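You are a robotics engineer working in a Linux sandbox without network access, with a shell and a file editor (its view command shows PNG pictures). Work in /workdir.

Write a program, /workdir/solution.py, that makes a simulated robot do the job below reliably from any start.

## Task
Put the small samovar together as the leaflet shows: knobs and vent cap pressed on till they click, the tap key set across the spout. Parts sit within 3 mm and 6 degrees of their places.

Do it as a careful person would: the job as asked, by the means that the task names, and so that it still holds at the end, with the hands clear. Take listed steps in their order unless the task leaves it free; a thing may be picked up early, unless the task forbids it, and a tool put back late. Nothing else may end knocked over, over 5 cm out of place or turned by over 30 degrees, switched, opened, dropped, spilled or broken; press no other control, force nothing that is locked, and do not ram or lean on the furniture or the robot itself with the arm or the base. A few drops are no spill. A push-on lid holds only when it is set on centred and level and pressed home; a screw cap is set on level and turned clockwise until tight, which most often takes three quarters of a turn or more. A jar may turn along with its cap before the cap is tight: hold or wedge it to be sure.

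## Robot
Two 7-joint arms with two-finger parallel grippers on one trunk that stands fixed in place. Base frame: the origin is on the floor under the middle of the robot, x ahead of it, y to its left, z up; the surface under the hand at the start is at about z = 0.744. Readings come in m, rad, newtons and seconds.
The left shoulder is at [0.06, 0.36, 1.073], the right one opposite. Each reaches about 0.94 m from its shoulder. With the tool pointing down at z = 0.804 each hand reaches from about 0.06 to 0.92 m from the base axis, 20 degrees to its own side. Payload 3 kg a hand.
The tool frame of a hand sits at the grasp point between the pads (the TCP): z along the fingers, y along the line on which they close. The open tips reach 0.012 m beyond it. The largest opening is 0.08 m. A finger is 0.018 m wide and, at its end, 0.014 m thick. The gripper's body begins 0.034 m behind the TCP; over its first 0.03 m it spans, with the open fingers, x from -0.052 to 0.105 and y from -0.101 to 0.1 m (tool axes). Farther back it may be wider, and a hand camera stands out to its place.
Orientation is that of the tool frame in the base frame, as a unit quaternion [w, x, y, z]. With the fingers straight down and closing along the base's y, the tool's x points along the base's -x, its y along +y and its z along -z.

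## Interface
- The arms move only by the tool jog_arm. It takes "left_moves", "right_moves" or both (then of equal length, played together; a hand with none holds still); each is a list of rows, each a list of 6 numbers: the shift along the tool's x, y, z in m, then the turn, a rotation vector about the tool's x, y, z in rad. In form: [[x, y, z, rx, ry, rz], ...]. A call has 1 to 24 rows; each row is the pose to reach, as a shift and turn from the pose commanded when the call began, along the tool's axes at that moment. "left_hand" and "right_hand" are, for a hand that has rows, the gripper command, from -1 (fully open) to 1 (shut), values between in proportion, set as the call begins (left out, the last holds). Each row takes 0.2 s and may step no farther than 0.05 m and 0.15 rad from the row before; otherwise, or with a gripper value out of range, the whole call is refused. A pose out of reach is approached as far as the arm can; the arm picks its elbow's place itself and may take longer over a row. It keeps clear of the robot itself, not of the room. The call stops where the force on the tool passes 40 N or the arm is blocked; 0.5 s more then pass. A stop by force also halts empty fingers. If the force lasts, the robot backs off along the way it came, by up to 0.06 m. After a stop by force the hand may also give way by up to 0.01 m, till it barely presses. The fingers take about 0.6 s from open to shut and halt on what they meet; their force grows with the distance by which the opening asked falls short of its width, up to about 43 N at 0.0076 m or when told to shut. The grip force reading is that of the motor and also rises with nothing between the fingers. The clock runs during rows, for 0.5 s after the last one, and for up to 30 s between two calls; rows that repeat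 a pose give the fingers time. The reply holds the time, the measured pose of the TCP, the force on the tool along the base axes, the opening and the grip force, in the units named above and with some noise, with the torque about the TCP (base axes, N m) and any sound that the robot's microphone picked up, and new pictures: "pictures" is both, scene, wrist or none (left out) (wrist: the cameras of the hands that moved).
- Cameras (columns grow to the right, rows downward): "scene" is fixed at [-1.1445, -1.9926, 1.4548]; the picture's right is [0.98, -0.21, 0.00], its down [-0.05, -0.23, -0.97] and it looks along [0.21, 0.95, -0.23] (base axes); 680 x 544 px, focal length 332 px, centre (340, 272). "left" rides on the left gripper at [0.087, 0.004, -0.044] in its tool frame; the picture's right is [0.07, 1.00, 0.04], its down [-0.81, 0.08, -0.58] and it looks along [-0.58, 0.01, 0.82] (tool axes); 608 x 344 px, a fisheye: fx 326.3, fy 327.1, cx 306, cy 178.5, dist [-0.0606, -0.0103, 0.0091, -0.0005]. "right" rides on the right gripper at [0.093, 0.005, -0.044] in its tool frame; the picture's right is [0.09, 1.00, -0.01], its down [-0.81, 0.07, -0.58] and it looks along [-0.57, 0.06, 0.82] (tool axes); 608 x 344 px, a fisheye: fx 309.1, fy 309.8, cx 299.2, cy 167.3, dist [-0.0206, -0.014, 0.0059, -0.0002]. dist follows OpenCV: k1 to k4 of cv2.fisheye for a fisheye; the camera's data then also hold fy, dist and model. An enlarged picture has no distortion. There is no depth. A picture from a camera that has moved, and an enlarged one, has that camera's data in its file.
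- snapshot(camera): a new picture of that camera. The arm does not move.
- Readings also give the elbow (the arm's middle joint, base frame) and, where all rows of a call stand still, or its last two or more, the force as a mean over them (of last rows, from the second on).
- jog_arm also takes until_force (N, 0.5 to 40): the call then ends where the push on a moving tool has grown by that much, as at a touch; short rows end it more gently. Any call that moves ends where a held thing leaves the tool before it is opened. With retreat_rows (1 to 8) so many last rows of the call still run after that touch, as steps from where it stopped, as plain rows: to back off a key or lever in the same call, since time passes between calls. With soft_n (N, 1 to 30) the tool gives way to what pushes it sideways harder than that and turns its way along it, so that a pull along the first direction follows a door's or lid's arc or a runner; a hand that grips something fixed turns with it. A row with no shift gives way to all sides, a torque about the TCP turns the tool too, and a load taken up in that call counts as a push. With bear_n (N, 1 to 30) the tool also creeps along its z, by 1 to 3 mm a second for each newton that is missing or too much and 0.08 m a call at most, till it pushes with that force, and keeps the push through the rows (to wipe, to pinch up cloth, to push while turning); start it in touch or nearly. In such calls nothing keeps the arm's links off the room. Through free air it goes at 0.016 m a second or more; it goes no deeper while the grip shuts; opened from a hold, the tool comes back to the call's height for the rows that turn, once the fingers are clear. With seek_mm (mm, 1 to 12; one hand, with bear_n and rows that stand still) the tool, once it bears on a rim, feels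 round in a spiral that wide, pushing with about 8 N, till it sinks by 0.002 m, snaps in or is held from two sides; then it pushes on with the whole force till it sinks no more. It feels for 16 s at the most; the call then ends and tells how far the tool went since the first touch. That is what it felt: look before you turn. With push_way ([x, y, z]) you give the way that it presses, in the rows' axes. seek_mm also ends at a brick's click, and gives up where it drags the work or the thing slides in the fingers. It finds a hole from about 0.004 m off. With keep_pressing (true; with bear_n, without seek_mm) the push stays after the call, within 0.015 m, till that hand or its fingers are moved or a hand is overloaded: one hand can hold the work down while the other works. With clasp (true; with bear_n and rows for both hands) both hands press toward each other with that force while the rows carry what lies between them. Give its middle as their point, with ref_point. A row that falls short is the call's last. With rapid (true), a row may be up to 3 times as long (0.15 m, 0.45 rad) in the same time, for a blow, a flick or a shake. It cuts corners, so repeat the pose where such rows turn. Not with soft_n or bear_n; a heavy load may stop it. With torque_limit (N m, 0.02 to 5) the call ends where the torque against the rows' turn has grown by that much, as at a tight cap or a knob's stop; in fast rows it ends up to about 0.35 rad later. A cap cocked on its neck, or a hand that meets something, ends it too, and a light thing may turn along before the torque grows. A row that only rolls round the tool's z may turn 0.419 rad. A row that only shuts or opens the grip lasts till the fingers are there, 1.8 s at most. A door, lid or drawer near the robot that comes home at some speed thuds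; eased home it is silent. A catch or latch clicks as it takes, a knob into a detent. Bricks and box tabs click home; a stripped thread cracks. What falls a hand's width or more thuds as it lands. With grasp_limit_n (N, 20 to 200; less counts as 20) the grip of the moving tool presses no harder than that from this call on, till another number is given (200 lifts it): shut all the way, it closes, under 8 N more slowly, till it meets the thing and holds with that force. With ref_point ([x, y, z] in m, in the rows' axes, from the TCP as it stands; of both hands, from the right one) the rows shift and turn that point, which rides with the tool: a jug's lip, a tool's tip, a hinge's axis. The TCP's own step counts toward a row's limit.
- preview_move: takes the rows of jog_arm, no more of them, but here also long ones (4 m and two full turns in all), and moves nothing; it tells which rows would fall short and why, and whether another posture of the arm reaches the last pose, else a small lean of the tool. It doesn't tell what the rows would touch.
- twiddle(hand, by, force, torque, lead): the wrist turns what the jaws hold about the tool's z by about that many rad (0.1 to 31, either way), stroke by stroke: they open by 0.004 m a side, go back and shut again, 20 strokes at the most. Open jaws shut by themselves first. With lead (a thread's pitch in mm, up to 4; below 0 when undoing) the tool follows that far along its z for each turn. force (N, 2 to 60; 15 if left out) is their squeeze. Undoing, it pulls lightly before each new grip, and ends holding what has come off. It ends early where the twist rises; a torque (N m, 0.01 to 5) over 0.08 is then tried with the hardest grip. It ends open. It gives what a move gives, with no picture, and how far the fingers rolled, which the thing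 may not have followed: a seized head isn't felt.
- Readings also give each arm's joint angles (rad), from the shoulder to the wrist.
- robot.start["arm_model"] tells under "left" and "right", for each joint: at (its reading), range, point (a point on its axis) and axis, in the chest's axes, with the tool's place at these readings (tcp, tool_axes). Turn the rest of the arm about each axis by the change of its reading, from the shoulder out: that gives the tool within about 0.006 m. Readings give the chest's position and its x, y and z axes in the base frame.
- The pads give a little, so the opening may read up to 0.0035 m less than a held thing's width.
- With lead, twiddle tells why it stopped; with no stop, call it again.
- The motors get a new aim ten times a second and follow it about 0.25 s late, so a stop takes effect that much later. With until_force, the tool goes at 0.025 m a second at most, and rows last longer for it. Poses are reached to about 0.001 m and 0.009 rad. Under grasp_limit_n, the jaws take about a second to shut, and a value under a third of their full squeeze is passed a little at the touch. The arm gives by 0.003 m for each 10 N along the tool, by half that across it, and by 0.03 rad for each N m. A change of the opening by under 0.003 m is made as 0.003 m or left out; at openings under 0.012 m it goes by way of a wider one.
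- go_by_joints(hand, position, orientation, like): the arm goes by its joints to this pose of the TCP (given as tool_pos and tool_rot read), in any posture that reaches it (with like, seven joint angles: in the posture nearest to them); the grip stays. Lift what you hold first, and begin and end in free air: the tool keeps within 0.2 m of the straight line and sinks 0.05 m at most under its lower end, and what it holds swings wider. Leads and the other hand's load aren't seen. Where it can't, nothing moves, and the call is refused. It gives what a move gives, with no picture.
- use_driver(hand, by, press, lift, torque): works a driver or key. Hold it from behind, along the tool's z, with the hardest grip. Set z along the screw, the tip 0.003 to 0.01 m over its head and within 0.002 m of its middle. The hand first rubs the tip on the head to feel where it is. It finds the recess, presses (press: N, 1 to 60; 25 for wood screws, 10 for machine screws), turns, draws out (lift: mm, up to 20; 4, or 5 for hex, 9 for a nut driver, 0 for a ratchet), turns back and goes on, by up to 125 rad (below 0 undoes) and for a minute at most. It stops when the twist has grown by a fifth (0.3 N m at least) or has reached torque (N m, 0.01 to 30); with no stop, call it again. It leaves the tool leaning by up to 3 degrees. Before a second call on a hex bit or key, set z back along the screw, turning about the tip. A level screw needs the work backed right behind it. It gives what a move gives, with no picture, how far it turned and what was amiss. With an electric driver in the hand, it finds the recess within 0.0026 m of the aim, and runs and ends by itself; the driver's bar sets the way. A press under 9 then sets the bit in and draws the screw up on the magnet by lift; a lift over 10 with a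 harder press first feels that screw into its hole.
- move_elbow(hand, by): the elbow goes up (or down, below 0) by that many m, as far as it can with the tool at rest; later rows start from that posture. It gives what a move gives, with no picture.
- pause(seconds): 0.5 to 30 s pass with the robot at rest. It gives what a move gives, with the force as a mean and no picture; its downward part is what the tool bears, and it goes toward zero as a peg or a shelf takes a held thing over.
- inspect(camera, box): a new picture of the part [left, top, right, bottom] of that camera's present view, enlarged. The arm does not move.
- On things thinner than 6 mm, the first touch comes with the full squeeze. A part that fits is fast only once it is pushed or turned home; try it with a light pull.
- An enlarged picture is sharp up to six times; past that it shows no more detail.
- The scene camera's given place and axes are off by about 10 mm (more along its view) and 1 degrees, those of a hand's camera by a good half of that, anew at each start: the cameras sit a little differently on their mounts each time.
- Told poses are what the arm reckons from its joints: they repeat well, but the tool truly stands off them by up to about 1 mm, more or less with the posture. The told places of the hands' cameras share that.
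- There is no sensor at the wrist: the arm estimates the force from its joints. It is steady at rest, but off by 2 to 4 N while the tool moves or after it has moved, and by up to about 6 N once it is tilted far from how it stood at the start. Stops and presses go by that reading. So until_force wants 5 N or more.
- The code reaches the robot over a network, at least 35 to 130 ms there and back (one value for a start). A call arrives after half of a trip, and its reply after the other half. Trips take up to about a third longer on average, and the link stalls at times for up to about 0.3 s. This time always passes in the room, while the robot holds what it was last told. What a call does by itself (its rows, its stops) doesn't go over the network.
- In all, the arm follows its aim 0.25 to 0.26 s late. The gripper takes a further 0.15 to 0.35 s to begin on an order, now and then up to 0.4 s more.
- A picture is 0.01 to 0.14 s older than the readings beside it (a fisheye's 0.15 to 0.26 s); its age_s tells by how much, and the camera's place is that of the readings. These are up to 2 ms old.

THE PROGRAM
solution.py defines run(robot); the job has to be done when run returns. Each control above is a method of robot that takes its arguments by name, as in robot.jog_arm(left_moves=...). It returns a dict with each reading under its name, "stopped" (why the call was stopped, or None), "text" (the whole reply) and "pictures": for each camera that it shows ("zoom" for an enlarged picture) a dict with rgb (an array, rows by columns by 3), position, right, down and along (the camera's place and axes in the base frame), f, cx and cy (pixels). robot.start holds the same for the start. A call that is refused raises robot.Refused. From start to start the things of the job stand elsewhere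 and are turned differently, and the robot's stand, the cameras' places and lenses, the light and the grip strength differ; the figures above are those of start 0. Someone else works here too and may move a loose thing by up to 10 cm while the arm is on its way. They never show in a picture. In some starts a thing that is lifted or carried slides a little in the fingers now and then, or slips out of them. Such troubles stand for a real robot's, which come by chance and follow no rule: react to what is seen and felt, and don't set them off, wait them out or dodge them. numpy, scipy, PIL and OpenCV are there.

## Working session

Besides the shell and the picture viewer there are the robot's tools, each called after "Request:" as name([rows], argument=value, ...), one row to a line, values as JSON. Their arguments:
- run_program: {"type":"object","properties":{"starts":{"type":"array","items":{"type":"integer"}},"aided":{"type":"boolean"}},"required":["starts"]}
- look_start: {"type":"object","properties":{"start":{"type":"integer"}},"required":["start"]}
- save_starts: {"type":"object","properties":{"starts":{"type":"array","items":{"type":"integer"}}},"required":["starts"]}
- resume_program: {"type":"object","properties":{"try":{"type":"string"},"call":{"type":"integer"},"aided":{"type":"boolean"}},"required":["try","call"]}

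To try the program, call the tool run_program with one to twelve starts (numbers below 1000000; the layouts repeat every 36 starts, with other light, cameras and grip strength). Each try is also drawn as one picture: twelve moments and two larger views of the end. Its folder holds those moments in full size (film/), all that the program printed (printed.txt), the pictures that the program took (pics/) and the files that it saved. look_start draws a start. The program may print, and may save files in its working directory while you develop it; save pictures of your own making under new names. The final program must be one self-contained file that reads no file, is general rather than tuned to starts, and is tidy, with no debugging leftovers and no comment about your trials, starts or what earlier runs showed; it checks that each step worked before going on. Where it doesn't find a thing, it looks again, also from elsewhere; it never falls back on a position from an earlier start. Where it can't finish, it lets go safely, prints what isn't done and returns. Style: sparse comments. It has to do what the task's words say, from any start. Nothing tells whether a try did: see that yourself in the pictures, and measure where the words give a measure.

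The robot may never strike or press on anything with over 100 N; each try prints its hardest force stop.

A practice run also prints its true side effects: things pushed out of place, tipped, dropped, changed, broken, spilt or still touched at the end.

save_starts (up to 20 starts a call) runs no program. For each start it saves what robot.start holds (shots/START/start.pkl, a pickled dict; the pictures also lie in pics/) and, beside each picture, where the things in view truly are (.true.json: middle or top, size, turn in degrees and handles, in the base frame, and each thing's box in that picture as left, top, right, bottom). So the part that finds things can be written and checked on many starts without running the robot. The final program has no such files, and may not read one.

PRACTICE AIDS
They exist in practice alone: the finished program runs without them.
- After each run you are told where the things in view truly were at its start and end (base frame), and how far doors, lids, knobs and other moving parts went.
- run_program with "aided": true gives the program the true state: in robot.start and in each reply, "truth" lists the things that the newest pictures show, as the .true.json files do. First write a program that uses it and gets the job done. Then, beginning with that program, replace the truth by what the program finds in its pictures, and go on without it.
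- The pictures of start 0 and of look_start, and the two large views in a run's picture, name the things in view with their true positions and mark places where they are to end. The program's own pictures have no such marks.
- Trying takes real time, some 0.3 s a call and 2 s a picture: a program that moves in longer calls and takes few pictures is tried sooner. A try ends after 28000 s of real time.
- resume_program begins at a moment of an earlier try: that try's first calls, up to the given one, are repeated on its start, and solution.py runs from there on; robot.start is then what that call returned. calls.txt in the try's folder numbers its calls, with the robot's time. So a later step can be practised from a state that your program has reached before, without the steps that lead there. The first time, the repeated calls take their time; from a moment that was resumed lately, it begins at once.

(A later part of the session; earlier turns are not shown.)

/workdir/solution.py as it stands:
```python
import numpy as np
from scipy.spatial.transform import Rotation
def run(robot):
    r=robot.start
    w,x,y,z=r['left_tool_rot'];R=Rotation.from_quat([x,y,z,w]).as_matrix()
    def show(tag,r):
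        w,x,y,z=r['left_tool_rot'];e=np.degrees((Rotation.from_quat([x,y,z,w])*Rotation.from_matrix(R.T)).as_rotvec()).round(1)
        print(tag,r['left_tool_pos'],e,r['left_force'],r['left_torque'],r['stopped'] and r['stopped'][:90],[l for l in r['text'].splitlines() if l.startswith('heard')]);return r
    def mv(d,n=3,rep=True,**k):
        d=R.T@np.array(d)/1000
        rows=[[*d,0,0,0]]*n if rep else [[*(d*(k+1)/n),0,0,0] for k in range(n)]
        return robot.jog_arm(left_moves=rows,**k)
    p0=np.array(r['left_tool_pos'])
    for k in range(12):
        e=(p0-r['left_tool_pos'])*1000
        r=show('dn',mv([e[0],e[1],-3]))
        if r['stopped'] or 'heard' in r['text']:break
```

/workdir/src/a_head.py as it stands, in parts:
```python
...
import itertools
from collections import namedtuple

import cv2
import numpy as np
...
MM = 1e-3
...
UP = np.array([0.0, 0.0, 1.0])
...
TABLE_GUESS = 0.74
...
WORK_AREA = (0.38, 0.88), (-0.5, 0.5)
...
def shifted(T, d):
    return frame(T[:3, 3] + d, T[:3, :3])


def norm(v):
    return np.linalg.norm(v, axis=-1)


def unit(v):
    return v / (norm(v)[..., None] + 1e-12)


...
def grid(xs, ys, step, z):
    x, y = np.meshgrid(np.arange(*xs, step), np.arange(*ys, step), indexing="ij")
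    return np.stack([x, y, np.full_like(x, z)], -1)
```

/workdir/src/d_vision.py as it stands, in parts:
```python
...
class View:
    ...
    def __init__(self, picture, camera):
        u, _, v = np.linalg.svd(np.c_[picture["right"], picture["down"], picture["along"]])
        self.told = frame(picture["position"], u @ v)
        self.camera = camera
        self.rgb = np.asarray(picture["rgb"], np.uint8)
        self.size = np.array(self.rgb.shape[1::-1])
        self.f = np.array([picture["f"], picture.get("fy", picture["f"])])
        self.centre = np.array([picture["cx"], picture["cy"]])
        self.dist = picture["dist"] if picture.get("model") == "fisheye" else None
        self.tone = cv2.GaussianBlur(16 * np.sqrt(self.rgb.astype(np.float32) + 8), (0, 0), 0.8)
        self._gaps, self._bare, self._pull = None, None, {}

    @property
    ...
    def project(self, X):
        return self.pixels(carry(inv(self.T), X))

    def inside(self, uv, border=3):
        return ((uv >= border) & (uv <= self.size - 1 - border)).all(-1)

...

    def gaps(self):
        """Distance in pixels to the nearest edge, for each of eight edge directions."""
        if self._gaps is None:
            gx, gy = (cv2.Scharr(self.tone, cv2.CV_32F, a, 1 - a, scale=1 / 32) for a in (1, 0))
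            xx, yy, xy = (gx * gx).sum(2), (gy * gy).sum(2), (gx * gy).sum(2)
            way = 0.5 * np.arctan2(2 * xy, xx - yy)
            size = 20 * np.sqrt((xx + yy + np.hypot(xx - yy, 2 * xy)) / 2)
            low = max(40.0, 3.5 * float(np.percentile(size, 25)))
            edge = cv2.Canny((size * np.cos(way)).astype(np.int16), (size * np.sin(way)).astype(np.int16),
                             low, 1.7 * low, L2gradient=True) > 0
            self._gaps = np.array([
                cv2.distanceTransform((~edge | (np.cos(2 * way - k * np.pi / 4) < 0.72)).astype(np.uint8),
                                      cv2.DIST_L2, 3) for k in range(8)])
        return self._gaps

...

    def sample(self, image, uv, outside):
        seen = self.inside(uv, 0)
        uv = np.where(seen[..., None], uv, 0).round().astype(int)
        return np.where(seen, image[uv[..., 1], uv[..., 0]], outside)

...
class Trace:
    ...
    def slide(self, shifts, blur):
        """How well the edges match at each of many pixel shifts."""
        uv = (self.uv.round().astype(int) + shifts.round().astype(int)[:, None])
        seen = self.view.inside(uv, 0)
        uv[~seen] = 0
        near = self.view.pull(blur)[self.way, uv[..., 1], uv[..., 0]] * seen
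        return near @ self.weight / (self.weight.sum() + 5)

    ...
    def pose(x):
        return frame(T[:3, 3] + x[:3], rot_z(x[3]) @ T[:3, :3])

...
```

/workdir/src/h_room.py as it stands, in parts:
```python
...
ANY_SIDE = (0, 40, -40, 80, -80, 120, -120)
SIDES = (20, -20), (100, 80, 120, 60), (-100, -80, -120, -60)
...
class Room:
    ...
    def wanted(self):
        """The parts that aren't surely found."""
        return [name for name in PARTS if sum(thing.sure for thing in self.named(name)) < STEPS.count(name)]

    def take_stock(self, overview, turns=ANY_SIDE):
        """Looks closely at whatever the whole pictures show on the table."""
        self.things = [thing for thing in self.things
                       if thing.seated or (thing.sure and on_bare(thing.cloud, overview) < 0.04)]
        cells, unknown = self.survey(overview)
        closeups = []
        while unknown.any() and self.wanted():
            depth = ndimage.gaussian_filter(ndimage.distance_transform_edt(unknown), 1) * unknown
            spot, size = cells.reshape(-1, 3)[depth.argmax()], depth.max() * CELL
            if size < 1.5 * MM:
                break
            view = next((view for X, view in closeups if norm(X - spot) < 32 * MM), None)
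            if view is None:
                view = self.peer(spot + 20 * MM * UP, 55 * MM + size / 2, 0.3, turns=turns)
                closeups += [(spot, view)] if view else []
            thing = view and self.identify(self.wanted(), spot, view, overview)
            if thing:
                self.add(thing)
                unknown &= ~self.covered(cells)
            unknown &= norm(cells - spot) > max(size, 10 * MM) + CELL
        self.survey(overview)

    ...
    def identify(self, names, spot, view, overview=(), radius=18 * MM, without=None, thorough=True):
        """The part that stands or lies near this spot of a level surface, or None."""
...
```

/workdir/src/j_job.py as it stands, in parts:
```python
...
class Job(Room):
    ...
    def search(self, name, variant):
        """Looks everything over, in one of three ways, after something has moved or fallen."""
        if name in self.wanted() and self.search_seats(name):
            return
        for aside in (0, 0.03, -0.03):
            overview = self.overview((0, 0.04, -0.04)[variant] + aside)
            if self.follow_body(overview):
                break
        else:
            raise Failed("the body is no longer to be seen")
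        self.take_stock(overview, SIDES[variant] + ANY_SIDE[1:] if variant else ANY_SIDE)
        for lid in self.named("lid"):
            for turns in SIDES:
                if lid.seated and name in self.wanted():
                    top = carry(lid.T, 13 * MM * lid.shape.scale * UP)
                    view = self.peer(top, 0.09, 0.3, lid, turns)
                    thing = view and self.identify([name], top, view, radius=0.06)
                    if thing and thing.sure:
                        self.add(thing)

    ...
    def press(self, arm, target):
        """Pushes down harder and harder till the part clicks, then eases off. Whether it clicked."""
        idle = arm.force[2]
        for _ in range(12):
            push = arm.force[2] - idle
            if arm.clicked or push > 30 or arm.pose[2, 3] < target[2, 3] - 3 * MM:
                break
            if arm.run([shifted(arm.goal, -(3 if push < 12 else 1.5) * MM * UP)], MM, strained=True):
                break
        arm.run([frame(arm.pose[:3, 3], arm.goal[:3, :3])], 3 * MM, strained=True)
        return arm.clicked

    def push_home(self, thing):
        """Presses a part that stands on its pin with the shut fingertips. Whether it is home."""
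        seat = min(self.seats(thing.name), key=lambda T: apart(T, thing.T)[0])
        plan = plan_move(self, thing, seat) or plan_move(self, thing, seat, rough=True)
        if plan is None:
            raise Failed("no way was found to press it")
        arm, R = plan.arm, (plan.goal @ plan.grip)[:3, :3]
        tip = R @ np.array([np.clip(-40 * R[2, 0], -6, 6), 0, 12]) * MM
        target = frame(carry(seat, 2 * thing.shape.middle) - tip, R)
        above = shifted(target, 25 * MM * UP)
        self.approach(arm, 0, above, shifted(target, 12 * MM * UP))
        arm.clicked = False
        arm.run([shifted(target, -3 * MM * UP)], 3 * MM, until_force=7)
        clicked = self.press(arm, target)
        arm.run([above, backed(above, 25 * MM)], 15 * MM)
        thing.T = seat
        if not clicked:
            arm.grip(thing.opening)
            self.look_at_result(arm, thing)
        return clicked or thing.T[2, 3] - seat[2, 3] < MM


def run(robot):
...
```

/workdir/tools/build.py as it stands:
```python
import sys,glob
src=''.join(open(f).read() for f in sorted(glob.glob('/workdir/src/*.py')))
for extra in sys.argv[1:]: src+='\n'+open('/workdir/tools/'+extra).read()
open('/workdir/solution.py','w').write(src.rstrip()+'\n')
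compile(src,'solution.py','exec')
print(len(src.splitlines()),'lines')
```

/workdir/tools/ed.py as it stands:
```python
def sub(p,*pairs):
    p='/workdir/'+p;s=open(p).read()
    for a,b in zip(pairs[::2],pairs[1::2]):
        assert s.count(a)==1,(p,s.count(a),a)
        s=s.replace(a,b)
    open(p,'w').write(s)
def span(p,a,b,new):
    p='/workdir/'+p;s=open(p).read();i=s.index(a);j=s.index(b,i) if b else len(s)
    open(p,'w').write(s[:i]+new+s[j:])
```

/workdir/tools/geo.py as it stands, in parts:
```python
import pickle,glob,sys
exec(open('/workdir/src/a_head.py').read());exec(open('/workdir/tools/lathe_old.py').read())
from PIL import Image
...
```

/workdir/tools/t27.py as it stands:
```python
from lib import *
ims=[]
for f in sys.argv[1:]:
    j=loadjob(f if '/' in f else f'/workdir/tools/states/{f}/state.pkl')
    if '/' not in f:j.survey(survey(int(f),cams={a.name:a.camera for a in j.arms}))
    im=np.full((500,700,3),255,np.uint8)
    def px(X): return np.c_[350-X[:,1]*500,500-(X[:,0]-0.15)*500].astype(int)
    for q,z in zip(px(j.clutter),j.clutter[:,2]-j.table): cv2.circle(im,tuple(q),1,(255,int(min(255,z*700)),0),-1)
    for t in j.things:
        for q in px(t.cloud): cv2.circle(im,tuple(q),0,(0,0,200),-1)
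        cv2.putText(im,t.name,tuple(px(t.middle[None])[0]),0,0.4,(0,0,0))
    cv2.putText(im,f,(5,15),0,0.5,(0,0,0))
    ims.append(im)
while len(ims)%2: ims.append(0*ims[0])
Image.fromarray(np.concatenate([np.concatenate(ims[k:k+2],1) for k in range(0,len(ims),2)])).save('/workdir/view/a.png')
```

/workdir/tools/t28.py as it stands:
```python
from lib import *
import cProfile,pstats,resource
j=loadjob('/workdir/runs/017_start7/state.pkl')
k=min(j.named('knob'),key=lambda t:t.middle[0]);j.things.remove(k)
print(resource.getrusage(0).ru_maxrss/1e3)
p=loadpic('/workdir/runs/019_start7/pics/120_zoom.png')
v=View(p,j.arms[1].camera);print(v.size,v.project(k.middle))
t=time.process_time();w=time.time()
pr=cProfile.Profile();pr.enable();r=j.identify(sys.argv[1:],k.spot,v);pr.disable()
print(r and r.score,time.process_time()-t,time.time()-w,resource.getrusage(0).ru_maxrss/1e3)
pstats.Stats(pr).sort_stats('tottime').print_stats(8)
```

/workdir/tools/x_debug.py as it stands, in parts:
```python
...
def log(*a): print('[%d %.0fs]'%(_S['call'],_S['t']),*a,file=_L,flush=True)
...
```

```bash
cd /workdir/tools && python - <<'E'
from ed import *
sub('src/a_head.py','from collections import namedtuple\n','from collections import namedtuple\nfrom functools import lru_cache\n')
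span('src/d_vision.py','    def gaps(self):','    def sample(','''    @lru_cache(6)
    def gaps(self):
        """Distance in pixels to the nearest edge, for each of eight edge directions."""
        gx, gy = (cv2.Scharr(self.tone, cv2.CV_32F, a, 1 - a, scale=1 / 32) for a in (1, 0))
        xx, yy, xy = (gx * gx).sum(2), (gy * gy).sum(2), (gx * gy).sum(2)
        way = 0.5 * np.arctan2(2 * xy, xx - yy)
        size = 20 * np.sqrt((xx + yy + np.hypot(xx - yy, 2 * xy)) / 2)
        low = max(40.0, 3.5 * float(np.percentile(size, 25)))
        edge = cv2.Canny((size * np.cos(way)).astype(np.int16), (size * np.sin(way)).astype(np.int16),
                         low, 1.7 * low, L2gradient=True) > 0
        return np.array([
            cv2.distanceTransform((~edge | (np.cos(2 * way - k * np.pi / 4) < 0.72)).astype(np.uint8), cv2.DIST_L2, 3)
            for k in range(8)])

    @lru_cache(6)
    def pull(self, blur):
        """Nearness to an edge by direction, lessened where edges crowd and nil along the border."""
        near = np.exp(-0.5 * (np.minimum(self.gaps(), 6 * blur) / blur) ** 2)
        box = (int(12 * blur) | 1,) * 2
        return np.array([np.pad((m - 0.6 * cv2.blur(m, box))[1:-1, 1:-1], 1) for m in near])

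    @lru_cache(12)
    def bare(self):
        """Where a whole picture shows the bare table top."""
        fine, broad = (norm(np.concatenate(np.gradient(tone, axis=(0, 1)), 2))
                       for tone in (self.tone, cv2.GaussianBlur(self.tone, (0, 0), 2.5)))
        sharp = cv2.GaussianBlur(fine - 1.15 * broad, (0, 0), 0.7) > max(1.3, 2.2 * np.percentile(fine, 25))
        labels, n = ndimage.label(ndimage.distance_transform_edt(~sharp) > 3.5)
        votes = np.bincount(self.sample(labels, self.project(grid(*WORK_AREA, 0.01, TABLE_GUESS)), 0).ravel(),
                            minlength=n + 1)
        votes[0] = 0
        tones = np.array([ndimage.mean(self.tone[..., c], labels, np.arange(n + 1)) for c in range(3)]).T
        main = tones[votes.argmax()]
        alike = (norm(unit(tones) - unit(main)) < 0.015) & (np.abs(norm(tones) / norm(main) - 1) < 0.15)
        core = ((np.bincount(labels.ravel()) > 5000) & (votes > 40) & alike)[labels]
        return ndimage.distance_transform_edt(~core) <= 3 if core.any() else core

''')
sub('src/d_vision.py','''        self._gaps, self._bare, self._pull = None, None, {}
''','','''        uv = (self.uv.round().astype(int) + shifts.round().astype(int)[:, None])
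        seen = self.view.inside(uv, 0)
        uv[~seen] = 0
        near = self.view.pull(blur)[self.way, uv[..., 1], uv[..., 0]] * seen
''','''        u, v = ((self.uv[:, k].round().astype(int) + shifts[:, k, None].round().astype(int)).clip(0, size - 1)
                for k, size in enumerate(self.view.size))
        near = self.view.pull(blur)[self.way, v, u]
''')
sub('src/h_room.py','''    def take_stock(self, overview, turns=ANY_SIDE):
        """Looks closely at whatever the whole pictures show on the table."""''','''    def take_stock(self, overview, variant=0):
        """Looks closely at whatever the whole pictures show on the table; in the later variants from the sides."""
        turns = SIDES[variant] + ANY_SIDE[1:] if variant else ANY_SIDE''',
'self.identify(self.wanted(), spot, view, overview)','self.identify(self.wanted(), spot, view, overview, thorough=variant > 0)')
sub('src/j_job.py','self.take_stock(overview, SIDES[variant] + ANY_SIDE[1:] if variant else ANY_SIDE)','self.take_stock(overview, variant)',
'''        """Pushes down harder and harder till the part clicks, then eases off. Whether it clicked."""
        idle = arm.force[2]
        for _ in range(12):
            push = arm.force[2] - idle
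            if arm.clicked or push > 30 or arm.pose[2, 3] < target[2, 3] - 3 * MM:
                break
            if arm.run([shifted(arm.goal, -(3 if push < 12 else 1.5) * MM * UP)], MM, strained=True):
                break
''','''        """Pushes straight down harder and harder till the part clicks, then eases off. Whether it clicked."""
        idle, line = arm.force[2], arm.pose[:2, 3]
        for _ in range(16):
            push = arm.force[2] - idle
            if arm.clicked or push > 31 or arm.pose[2, 3] < target[2, 3] - 3 * MM:
                break
            step = np.r_[0.8 * (line - arm.pose[:2, 3]).clip(-MM, MM), (-3 if push < 12 else -1.5) * MM]
            if arm.run([shifted(arm.goal, step)] * 2, 1.5 * MM, strained=True):
                break
''','''        thing.T = seat
        if not clicked:
''','''        thing.T = seat
        if not clicked:
            self.spurned.append(plan.goal @ plan.grip)
''')
E
cat ed.py; python t28.py knob | cut -c1-150 | head -12; cd ../runs;  grep -v "go_ \|None None\|search_seats\|follow_body\|take_stock" 019_start16/log.txt | sed 's/F \[[^]]*\]//' | cut -c1-150 | sed -n '9,/fit key/p' | head -60
```

```text
def sub(p,*pairs):
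    p='/workdir/'+p;s=open(p).read()
    for a,b in zip(pairs[::2],pairs[1::2]):
        assert s.count(a)==1,(p,s.count(a),a)
        s=s.replace(a,b)
    open(p,'w').write(s)
def span(p,a,b,new):
    p='/workdir/'+p;s=open(p).read();i=s.index(a);j=s.index(b,i) if b else len(s)
    open(p,'w').write(s[:i]+new+s[j:])
111.364
[608 608] [311.4152 266.5095]
0.6230183610866825 1.121119501 1.1207897663116455 174.568
         380645 function calls (380628 primitive calls) in 1.121 seconds

   Ordered by: internal time
   List reduced from 236 to 8 due to restriction <8>

   ncalls  tottime  percall  cumtime  percall filename:lineno(function)
      290    0.317    0.001    0.572    0.002 /workdir/src/d_vision.py:130(slide)
      870    0.076    0.000    0.181    0.000 /workdir/src/d_vision.py:132(<genexpr>)
[94 275s]   plan key [ 0.8779 -0.2004  0.7734] -> [0.512  0.128  0.7481] True right cost 9.8 lean 20/20 2.8s
[101 308s]   fit001 pick key sup 0.74 d=[-0.2 -1.6 -0. ] r=[ 0.  -0.  -0.2]
[101 308s] identify key 0.76 [ 0.8777 -0.202   0.7734] tilt 0
[105 316s]     jog r grasp=45 [0.8786, -0.2028, 0.7855]  w 0.027 29.1 
[112 334s]     jog r until=7 [0.513, 0.1281, 0.7847]  w 0.027 29.1 
[116 338s] identify key 0.84 [0.511  0.1202 0.7589] tilt 72
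[116 338s]   plan key [0.511  0.1202 0.7589] -> [0.512  0.128  0.7481] False left cost 1.9 lean 25/47 3.0s
[123 384s]   fit002 pick key sup 0.80 d=[0.4 0.8 0. ] r=[ 0.   0.  -0.5]
[123 384s] identify key 0.80 [0.5115 0.1209 0.7588] tilt 72
[126 391s]     jog l grasp=45 [0.5118, 0.1357, 0.7656]  w 0.0044 29.1 
[130 399s]   fit003 look_at_load key sup 0.72 d=[ 0.1 -1.  -0.3] r=[-1.3  0.5 -0.1]
[132 402s]     jog l until=7 [0.5115, 0.1262, 0.7889]  w 0.0044 29.4 
[136 406s] identify key 0.83 [0.5124 0.1288 0.7734] tilt 0
[136 406s]   plan key [0.5124 0.1288 0.7734] -> [ 0.6278 -0.1351  0.8182] False right cost 1.8 lean 20/20 0.3s
[144 434s]   fit004 pick key sup 0.72 d=[ 0.6 -1.2 -0. ] r=[ 0.   0.  -0.2]
[144 434s] identify key 0.72 [0.513  0.1276 0.7734] tilt 0
[147 441s]     jog r grasp=45 [0.514, 0.1276, 0.7828]  w 0.0292 29.3 
[148 442s]     jog r  [0.5139, 0.1274, 0.8037]  w 0.0 22.1 stopped in row 2 (right hand): the held thing left the tool
[148 442s] fit FAILED it is not in the fingers
[186 537s] identify key 0.72 [0.4721 0.1294 0.7559] tilt 99
[186 537s]   plan key [0.4721 0.1294 0.7559] -> [ 0.6278 -0.1353  0.8182] False right cost 7.5 lean 50/49 0.4s
[195 567s]   fit007 pick key sup 0.80 d=[-0.2 -0.6 -0. ] r=[-0.  -0.   0.5]
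[199 576s]     jog r grasp=45 [0.4623, 0.1277, 0.7614]  w 0.0289 28.6 
[202 586s]     jog r  [0.4606, -0.0963, 1.0483]  w 0.0 20.0 heard: thud | stopped in row 18 (right hand): the held thing left the tool
[203 587s] fit FAILED it is not in the fingers
[238 687s] identify key 0.71 [ 0.6032 -0.1031  0.7591] tilt 73
[244 730s]   fit010 pick basket sup 0.66 d=[ 0.1  1.6 -0. ] r=[ 0. -0.  0.]
[244 730s] identify basket 0.66 [ 0.629  -0.0604  0.7767] tilt 0
[247 735s]     jog l grasp=45 [0.6289, -0.0603, 0.8085]  w 0.0307 28.8 
[251 741s]   fit011 look_at_load basket sup 0.78 d=[ 0.7 -0.7 -1.2] r=[-0.8  0.5  0. ]
[253 744s]     jog l until=7 [0.4988, 0.1277, 0.8088]  w 0.0307 28.7 
[257 748s] identify basket 0.68 [0.4993 0.1281 0.7767] tilt 0
[264 774s]   fit012 pick cap sup 0.91 d=[-0.4 -0.1 -0. ] r=[ 0. -0.  0.]
[264 774s] identify cap 0.91 [ 0.558  -0.0825  0.7551] tilt 0
[269 781s]     jog r grasp=45 [0.5573, -0.0825, 0.7639]  w 0.0144 28.9 
[273 786s]   fit013 look_at_load cap sup 0.88 d=[-0.3  0.1 -0.6] r=[-0.1  0.1 -0. ]
[275 790s]     jog r until=7 [0.4962, -0.0641, 0.764]  w 0.0144 29.6 
[279 794s] identify cap 0.91 [ 0.4961 -0.0634  0.7551] tilt 0
[279 794s] shift_body FAILED no way was found to bring it to its seat
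[279 794s] fit FAILED no way was found to bring it to its seat
[307 861s]   plan key [ 0.6032 -0.1031  0.7591] -> [ 0.548  -0.176   0.7481] False right cost 1.7 lean 25/48 2.8s
[311 876s]     jog r grasp=45 [0.7301, -0.1718, 0.9494]  w 0.0314 29.3 
[321 892s] heave True
[327 900s] shift_body 
[327 900s]   plan key [ 0.6032 -0.1031  0.7591] -> [ 0.548  -0.176   0.7481] False right cost 1.7 lean 25/48 2.9s
[332 916s]   fit016 pick key sup 0.84 d=[1.2 0.5 0. ] r=[-0.  -0.  -0.3]
[332 916s] identify key 0.80 [ 0.6043 -0.1025  0.7591] tilt 72
[335 924s]     jog r grasp=45 [0.5925, -0.1107, 0.7665]  w 0.0044 28.8 
[337 930s]     jog r  [0.5497, -0.17, 0.8102]  w 0.0 22.3 stopped in row 21 (right hand): the held thing left the tool
[338 931s] fit FAILED it is not in the fingers
[373 1019s] identify key 0.79 [ 0.5395 -0.1844  0.7559] tilt 99
[373 1019s]   plan key [ 0.5395 -0.1844  0.7559] -> [0.679  0.0429 0.8182] False right cost 4.6 lean 25/74 0.3s
[377 1030s]   fit019 pick key sup 0.72 d=[-1.3 -1.  -0. ] r=[-0.   0.  -0.1]
[377 1030s] identify key 0.72 [ 0.5381 -0.1853  0.7559] tilt 99
[384 1041s]     jog r grasp=45 [0.5332, -0.1904, 0.7622]  w 0.0289 28.7 
[390 1057s]   fit020 look_at_seat body sup 0.76 d=[-1.  -0.6  0. ] r=[-0.  -0.  -0.1]
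[391 1057s]   fit021 look_at_load key sup 0.82 d=[ 0.8 -0.4 -1.6] r=[ 0.7 -0.1 -0.9]
[395 1063s]     jog r until=7 [0.6703, 0.0445, 0.8499]  w 0.0289 29.2 stopped in row 11 (right hand): TOUCH
[399 1067s]   fit022 look_at_result key sup 0.79 d=[ 0.1 -0.3 -0.4] r=[-0.2 -0.1 -0.4]
[399 1067s] fit key 
```

```bash
cd /workdir && cat >> tools/x_debug.py <<'E'
    import resource;log('maxrss',resource.getrusage(0).ru_maxrss//1000,'cpu %.0f'%_tm.process_time())
E
python tools/build.py x_debug.py
```

```text
2115 lines
```

Request:
run_program(starts=[7,12,15,18,19,20,21,22], aided=true)

```text
start 7: the program ran to its end; ended at 651 s after 330 calls; force stops 0; side effects: none; picture: runs/022_start7/film.png
truly, at the start (base frame, m): trefoil tap key middle [0.675, -0.32, 0.772], turned -30.0 degrees; charcoal basket middle [0.429, 0.322, 0.776], turned 154.0 degrees; samovar lid ring middle [0.707, 0.307, 0.759], turned 73.0 degrees; chimney damper middle [0.682, 0.467, 0.757], turned -56.0 degrees; pierced crown middle [0.813, -0.129, 0.776], turned -43.0 degrees; black lid knob middle [0.602, -0.219, 0.753], turned -177.0 degrees; black lid knob middle [0.666, -0.13, 0.753], turned -145.0 degrees; copper vent cap middle [0.516, 0.111, 0.752], turned 24.0 degrees; samovar body middle [0.727, 0.105, 0.855], turned -104.0 degrees
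truly, at the end (base frame, m): trefoil tap key middle [0.646, 0.126, 0.849], turned -106.0 degrees; charcoal basket middle [0.763, 0.097, 0.946], turned 125.0 degrees; samovar lid ring middle [0.763, 0.097, 0.934], turned -104.0 degrees; chimney damper middle [0.763, 0.097, 0.983], turned -85.0 degrees; pierced crown middle [0.763, 0.097, 0.963], turned -28.0 degrees; black lid knob middle [0.752, 0.051, 0.943], turned -145.0 degrees; black lid knob middle [0.775, 0.143, 0.943], turned 105.0 degrees; copper vent cap middle [0.717, 0.109, 0.94], turned 26.0 degrees
The samovar is put together.

start 12: the program ran to its end; ended at 885 s after 427 calls; force stops 0; side effects: none; picture: runs/022_start12/film.png
truly, at the start (base frame, m): trefoil tap key middle [0.513, -0.131, 0.776], turned 89.0 degrees; charcoal basket middle [0.737, 0.124, 0.779], turned 87.0 degrees; samovar lid ring middle [0.645, 0.28, 0.764], turned -98.0 degrees; chimney damper middle [0.651, -0.419, 0.762], turned -88.0 degrees; pierced crown middle [0.439, -0.092, 0.779], turned -49.0 degrees; black lid knob middle [0.635, -0.303, 0.758], turned -161.0 degrees; black lid knob middle [0.483, 0.065, 0.758], turned -48.0 degrees; copper vent cap middle [0.644, 0.411, 0.757], turned -117.0 degrees; samovar body middle [0.61, 0.0, 0.854], turned -44.0 degrees
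truly, at the end (base frame, m): trefoil tap key middle [0.555, -0.058, 0.849], turned -44.0 degrees; charcoal basket middle [0.634, 0.024, 0.941], turned 165.0 degrees; samovar lid ring middle [0.634, 0.024, 0.929], turned -43.0 degrees; chimney damper middle [0.634, 0.025, 0.976], turned -52.0 degrees; pierced crown middle [0.635, 0.024, 0.957], turned -33.0 degrees; black lid knob middle [0.667, -0.007, 0.938], turned -57.0 degrees; black lid knob middle [0.602, 0.055, 0.938], turned 95.0 degrees; copper vent cap middle [0.603, -0.009, 0.935], turned -98.0 degrees
key: it is not in the fingers
knob: it is not in the fingers
knob: it has shifted
The samovar is put together.

start 15: the program ran to its end; ended at 1387 s after 698 calls; force stops 0; side effects: none; picture: runs/022_start15/film.png
truly, at the start (base frame, m): trefoil tap key middle [0.789, -0.334, 0.767], turned 149.0 degrees; charcoal basket middle [0.755, -0.223, 0.771], turned -108.0 degrees; samovar lid ring middle [0.715, 0.327, 0.753], turned 11.0 degrees; chimney damper middle [0.537, -0.016, 0.751], turned 153.0 degrees; pierced crown middle [0.48, 0.219, 0.771], turned 102.0 degrees; black lid knob middle [0.811, 0.085, 0.748], turned -99.0 degrees; black lid knob middle [0.399, -0.006, 0.748], turned 110.0 degrees; copper vent cap middle [0.595, -0.14, 0.746], turned -127.0 degrees; samovar body middle [0.687, 0.012, 0.852], turned -91.0 degrees
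truly, at the end (base frame, m): trefoil tap key middle [0.617, 0.047, 0.846], turned 73.0 degrees; charcoal basket middle [0.734, 0.013, 0.945], turned -69.0 degrees; samovar lid ring middle [0.735, 0.013, 0.932], turned -106.0 degrees; chimney damper middle [0.537, -0.016, 0.751], turned 153.0 degrees; pierced crown middle [0.48, 0.219, 0.771], turned 102.0 degrees; black lid knob middle [0.811, 0.085, 0.748], turned -99.0 degrees; black lid knob middle [0.722, -0.034, 0.942], turned -43.0 degrees; copper vent cap middle [0.595, -0.14, 0.746], turned -127.0 degrees
body: the body did not get to its new place
body: the body did not get to its new place
body: the body did not get to its new place
knob: it is no longer where it was
knob: no way was found to bring it to its seat
knob: the body did not get to its new place
knob: the body did not get to its new place
knob: the body did not get to its new place
knob: the body did not get to its new place
knob: the body did not get to its new place
knob: the body did not get to its new place
knob: the body did not get to its new place
knob: the body did not get to its new place
knob: the body did not get to its new place
Stopped: the knob could not be fitted. Not done: knob, cap, damper, crown.

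start 18: the program ran to its end; ended at 855 s after 414 calls; force stops 0; side effects: none; picture: runs/022_start18/film.png
truly, at the start (base frame, m): trefoil tap key middle [0.822, -0.521, 0.763], turned -149.0 degrees; charcoal basket middle [0.705, -0.317, 0.766], turned 105.0 degrees; samovar lid ring middle [0.702, 0.183, 0.75], turned 103.0 degrees; chimney damper middle [0.617, 0.065, 0.748], turned 19.0 degrees; pierced crown middle [0.524, -0.016, 0.766], turned -74.0 degrees; black lid knob middle [0.453, -0.344, 0.745], turned 5.0 degrees; black lid knob middle [0.674, 0.036, 0.745], turned 164.0 degrees; copper vent cap middle [0.783, -0.307, 0.743], turned 26.0 degrees; samovar body middle [0.739, -0.129, 0.841], turned -92.0 degrees
truly, at the end (base frame, m): trefoil tap key middle [0.543, -0.137, 0.836], turned -86.0 degrees; samovar lid ring middle [0.656, -0.132, 0.915], turned -86.0 degrees; chimney damper middle [0.655, -0.131, 0.962], turned -21.0 degrees; pierced crown middle [0.656, -0.131, 0.943], turned -70.0 degrees; black lid knob middle [0.652, -0.087, 0.924], turned 124.0 degrees; black lid knob middle [0.659, -0.177, 0.924], turned -104.0 degrees; copper vent cap middle [0.611, -0.135, 0.921], turned 14.0 degrees
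key: no way was found to bring it to its seat
key: its seat is not where it was
The samovar is put together.

start 19: the program ran to its end; ended at 1424 s after 576 calls; force stops 0; side effects: none; picture: runs/022_start19/film.png
truly, at the start (base frame, m): trefoil tap key middle [0.67, -0.36, 0.767], turned -104.0 degrees; charcoal basket middle [0.872, -0.272, 0.771], turned -143.0 degrees; samovar lid ring middle [0.687, 0.262, 0.753], turned -145.0 degrees; chimney damper middle [0.43, -0.113, 0.751], turned -60.0 degrees; pierced crown middle [0.428, 0.207, 0.771], turned 27.0 degrees; black lid knob middle [0.51, -0.186, 0.747], turned 76.0 degrees; black lid knob middle [0.548, 0.322, 0.747], turned 10.0 degrees; copper vent cap middle [0.89, -0.053, 0.746], turned 152.0 degrees; samovar body middle [0.66, -0.074, 0.854], turned -92.0 degrees
truly, at the end (base frame, m): trefoil tap key middle [0.572, -0.07, 0.848], turned 87.0 degrees; charcoal basket middle [0.699, -0.076, 0.949], turned -131.0 degrees; samovar lid ring middle [0.698, -0.076, 0.936], turned -92.0 degrees; chimney damper middle [0.43, -0.113, 0.751], turned -60.0 degrees; pierced crown middle [0.428, 0.207, 0.771], turned 27.0 degrees; black lid knob middle [0.696, -0.126, 0.946], turned 2.0 degrees; black lid knob middle [0.699, -0.026, 0.946], turned 118.0 degrees; copper vent cap middle [0.89, -0.053, 0.746], turned 152.0 degrees
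body: no way was found to bring it to its seat
body: no way was found to bring it to its seat
body: no way was found to bring it to its seat
knob: it is no longer where it was
cap: no way was found to bring it to its seat
cap: no way was found to bring it to its seat
cap: no way was found to bring it to its seat
cap: no way was found to bring it to its seat
cap: no way was found to bring it to its seat
cap: no way was found to bring it to its seat
cap: no way was found to bring it to its seat
cap: no way was found to bring it to its seat
cap: no way was found to bring it to its seat
cap: no way was found to bring it to its seat
Stopped: the cap could not be fitted. Not done: cap, damper, crown.

start 20: the program ran to its end; ended at 817 s after 364 calls; force stops 0; side effects: none; picture: runs/022_start20/film.png
truly, at the start (base frame, m): trefoil tap key middle [0.884, -0.265, 0.762], turned -2.0 degrees; charcoal basket middle [0.393, 0.096, 0.765], turned 26.0 degrees; samovar lid ring middle [0.689, 0.214, 0.749], turned -85.0 degrees; chimney damper middle [0.525, -0.044, 0.747], turned -58.0 degrees; pierced crown middle [0.724, -0.26, 0.765], turned 40.0 degrees; black lid knob middle [0.546, -0.211, 0.744], turned 152.0 degrees; black lid knob middle [0.634, -0.162, 0.744], turned 20.0 degrees; copper vent cap middle [0.737, 0.344, 0.743], turned 128.0 degrees; samovar body middle [0.708, 0.024, 0.839], turned -117.0 degrees; small samovar leaflet middle [0.932, 0.185, 0.872], turned -88.0 degrees
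truly, at the end (base frame, m): trefoil tap key middle [0.639, 0.06, 0.834], turned -118.0 degrees; charcoal basket middle [0.738, 0.008, 0.925], turned -2.0 degrees; samovar lid ring middle [0.738, 0.008, 0.913], turned -117.0 degrees; chimney damper middle [0.738, 0.008, 0.96], turned -40.0 degrees; pierced crown middle [0.738, 0.008, 0.942], turned 58.0 degrees; black lid knob middle [0.718, -0.032, 0.923], turned -132.0 degrees; black lid knob middle [0.758, 0.048, 0.923], turned 81.0 degrees; copper vent cap middle [0.698, 0.029, 0.919], turned 100.0 degrees
The samovar is put together.

start 21: the program ran to its end; ended at 676 s after 323 calls; force stops 0; side effects: none; picture: runs/022_start21/film.png
truly, at the start (base frame, m): trefoil tap key middle [0.477, -0.26, 0.759], turned -113.0 degrees; charcoal basket middle [0.79, 0.227, 0.762], turned 65.0 degrees; samovar lid ring middle [0.716, 0.099, 0.747], turned -11.0 degrees; chimney damper middle [0.522, 0.232, 0.745], turned -173.0 degrees; pierced crown middle [0.86, -0.387, 0.762], turned -137.0 degrees; black lid knob middle [0.507, 0.168, 0.741], turned -113.0 degrees; black lid knob middle [0.721, -0.493, 0.741], turned -150.0 degrees; copper vent cap middle [0.642, -0.34, 0.74], turned 153.0 degrees; samovar body middle [0.721, -0.115, 0.837], turned -138.0 degrees
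truly, at the end (base frame, m): trefoil tap key middle [0.668, -0.057, 0.832], turned 42.0 degrees; charcoal basket middle [0.744, -0.141, 0.923], turned 33.0 degrees; samovar lid ring middle [0.745, -0.141, 0.911], turned -137.0 degrees; chimney damper middle [0.745, -0.141, 0.958], turned 155.0 degrees; pierced crown middle [0.744, -0.14, 0.939], turned -123.0 degrees; black lid knob middle [0.712, -0.172, 0.92], turned -107.0 degrees; copper vent cap middle [0.714, -0.108, 0.917], turned 141.0 degrees
The samovar is put together.

start 22: the program ran to its end; ended at 1041 s after 449 calls; force stops 0; side effects: none; picture: runs/022_start22/film.png
truly, at the start (base frame, m): trefoil tap key middle [0.494, -0.31, 0.769], turned -148.0 degrees; charcoal basket middle [0.75, 0.075, 0.772], turned 49.0 degrees; samovar lid ring middle [0.701, 0.219, 0.756], turned -3.0 degrees; chimney damper middle [0.555, -0.393, 0.754], turned -176.0 degrees; pierced crown middle [0.905, -0.193, 0.772], turned 81.0 degrees; black lid knob middle [0.815, -0.536, 0.751], turned -36.0 degrees; black lid knob middle [0.596, 0.047, 0.751], turned -144.0 degrees; copper vent cap middle [0.449, 0.188, 0.75], turned -86.0 degrees; samovar body middle [0.683, -0.18, 0.846], turned -80.0 degrees
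truly, at the end (base frame, m): trefoil tap key middle [0.488, -0.137, 0.841], turned 91.0 degrees; charcoal basket middle [0.6, -0.135, 0.932], turned 19.0 degrees; samovar lid ring middle [0.599, -0.135, 0.92], turned -90.0 degrees; chimney damper middle [0.6, -0.135, 0.966], turned -158.0 degrees; pierced crown middle [0.6, -0.134, 0.948], turned 66.0 degrees; black lid knob middle [0.6, -0.179, 0.929], turned -3.0 degrees; black lid knob middle [0.599, -0.09, 0.929], turned 109.0 degrees; copper vent cap middle [0.555, -0.135, 0.925], turned -116.0 degrees
knob: it is no longer where it was
The samovar is put together.
```

```bash
cd /workdir/runs; grep -h maxrss 022*/log.txt; grep -v "go_ \|None None\|search_seats\|take_stock" 022_start15/log.txt | cut -c1-150 | sed -n '8,24p'; echo; grep -v "go_ \|None None\|search_seats\|take_stock" 022_start18/log.txt | cut -c1-150 | sed -n '9,/fit key/p'; cd ../tools; python t27.py ../runs/022_start15/state.pkl ../runs/022_start19/state.pkl ../runs/022_start18/state.pkl ../runs/022_start22/state.pkl
```

```text
[427 885s] maxrss 408 cpu 92
[698 1387s] maxrss 402 cpu 386
[414 855s] maxrss 431 cpu 131
[576 1424s] maxrss 403 cpu 1609
[364 816s] maxrss 448 cpu 114
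[323 676s] maxrss 395 cpu 72
[449 1040s] maxrss 444 cpu 137
[330 651s] maxrss 431 cpu 72
[89 195s] identify knob 0.81 [ 0.3985 -0.0055  0.7476] tilt 90
[93 214s]     jog r grasp=45 [0.7242, 0.0118, 0.9645] F [-2.5, 0.1, 0.9] w 0.0357 26.1 
[97 219s]     jog r  [0.724, 0.0122, 0.9778] F [-0.7, 0.4, 1.1] w 0.0 20.4 stopped in row 3 (right hand): the held thing left the tool
[98 221s] heave False
[100 225s] shift_body FAILED the body did not get to its new place
[126 272s]   fit001 follow_body body sup 0.77 d=[2.4 0.3 0. ] r=[ 0.  0. 20.]
[126 272s] follow_body True lid [np.float64(101.6)]
[130 288s]     jog r grasp=45 [0.7261, 0.0116, 0.9654] F [0.3, 3.5, 1.2] w 0.0357 26.4 
[134 294s]     jog r  [0.7268, 0.0114, 0.978] F [-0.8, 0.4, 0.1] w 0.0 18.4 stopped in row 3 (right hand): the held thing left the tool
[135 296s] heave False
[137 300s] shift_body FAILED the body did not get to its new place
[163 346s]   fit002 follow_body body sup 0.78 d=[2.1 0.2 0. ] r=[ 0.   0.  18.9]
[163 346s] follow_body True lid [np.float64(102.7)]
[167 362s]     jog r grasp=45 [0.7284, 0.0123, 0.9651] F [-0.5, 1.5, 0.4] w 0.0357 25.8 
[172 368s]     jog r  [0.7286, 0.0135, 0.9777] F [-0.1, 2.2, 1.6] w 0.0256 0.0 stopped in row 1 (right hand): the held thing left the tool
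[172 368s] heave False
[174 371s] shift_body FAILED the body did not get to its new place

[97 211s] shift_body FAILED no way was found to bring it to its seat
[97 211s] fit FAILED no way was found to bring it to its seat
[121 271s]   fit001 follow_body body sup 0.83 d=[-0.1 -0.1 -0. ] r=[ 0.  0. 20.]
[121 271s] follow_body True lid [np.float64(15.2)]
[121 271s]   plan key [ 0.8223 -0.5212  0.7632] -> [ 0.7658 -0.1349  0.8098] False right cost 5.7 lean 10/10 0.2s
[125 310s]     jog r grasp=45 [0.7725, -0.1299, 0.9458] F [-0.9, -1.1, 0.2] w 0.0325 41.2 
[135 323s] heave True
[141 332s]   fit002 follow_body body sup 0.80 d=[ 2.  -0.7 -0. ] r=[ 0.  -0.  25.3]
[141 332s] follow_body True lid [np.float64(9.9)]
[141 332s] shift_body 
[141 332s]   plan key [ 0.8223 -0.5212  0.7632] -> [ 0.7677 -0.1252  0.8098] False right cost 5.8 lean 10/10 0.3s
[146 345s]   fit003 pick key sup 0.82 d=[-0.3  0.1  0. ] r=[ 0.  -0.   0.2]
[146 345s] identify key 0.84 [ 0.822  -0.5211  0.7632] tilt 0
[149 351s]     jog r grasp=45 [0.8214, -0.5199, 0.7714] F [1.7, -1.7, -0.5] w 0.0303 40.7 
[155 369s]   fit004 look_at_seat body sup 0.41 d=[-0.6  1.   0. ] r=[ 0.  -0.   0.4]
[156 369s]   fit005 look_at_load key sup 0.84 d=[0.8 0.3 0.3] r=[-0.2  0.  -0.4]
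[158 373s]     jog r until=7 [0.7681, -0.125, 0.8383] F [-0.3, -1.3, 0.1] w 0.0303 41.0 
[159 375s] fit FAILED its seat is not where it was
[166 396s]     jog r until=7 [0.8226, -0.5203, 0.7713] F [1.6, -2.4, 3.2] w 0.0303 41.1 
[170 400s] identify key 0.83 [ 0.8228 -0.5215  0.7632] tilt 0
[193 442s]   fit006 follow_body body sup 0.64 d=[-0.1 -0.5 -0. ] r=[  -0.     0.  -179.7]
[193 442s]   fit007 follow_body body sup 0.64 d=[-0. -0. -0.] r=[-0.  0. -0.]
[196 450s]   fit008 follow_body body sup 0.80 d=[ 0.1  0.6 -0. ] r=[ 0.   0.  19.7]
[196 450s] follow_body True lid [np.float64(-170.1)]
[196 450s]   plan key [ 0.8228 -0.5215  0.7632] -> [ 0.5418 -0.1365  0.8098] False right cost 0.7 lean 20/20 0.3s
[201 464s]   fit009 pick key sup 0.80 d=[-0.4  0.5 -0. ] r=[-0.  -0.  -0.5]
[201 464s] identify key 0.83 [ 0.8224 -0.521   0.7632] tilt 0
[204 470s]     jog r grasp=45 [0.8223, -0.5197, 0.7722] F [-2.1, 0.6, -0.2] w 0.0303 40.9 
[209 480s]   fit010 look_at_seat body sup 0.69 d=[-0.3 -0.1 -0.1] r=[ 0. -0.  0.]
[210 480s]   fit011 look_at_load key sup 0.81 d=[-0.   0.2 -0.1] r=[-0.  -0.3 -0.1]
[213 485s]     jog r until=7 [0.5407, -0.1364, 0.8449] F [-0.7, -1.6, 0.3] w 0.0303 40.8 stopped in row 11 (right hand): TOUCH
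[217 489s]   fit012 look_at_result key sup 0.79 d=[ 1.1 -0.4 -0. ] r=[ 0.  -0.8  0.7]
[217 489s] fit key 
```

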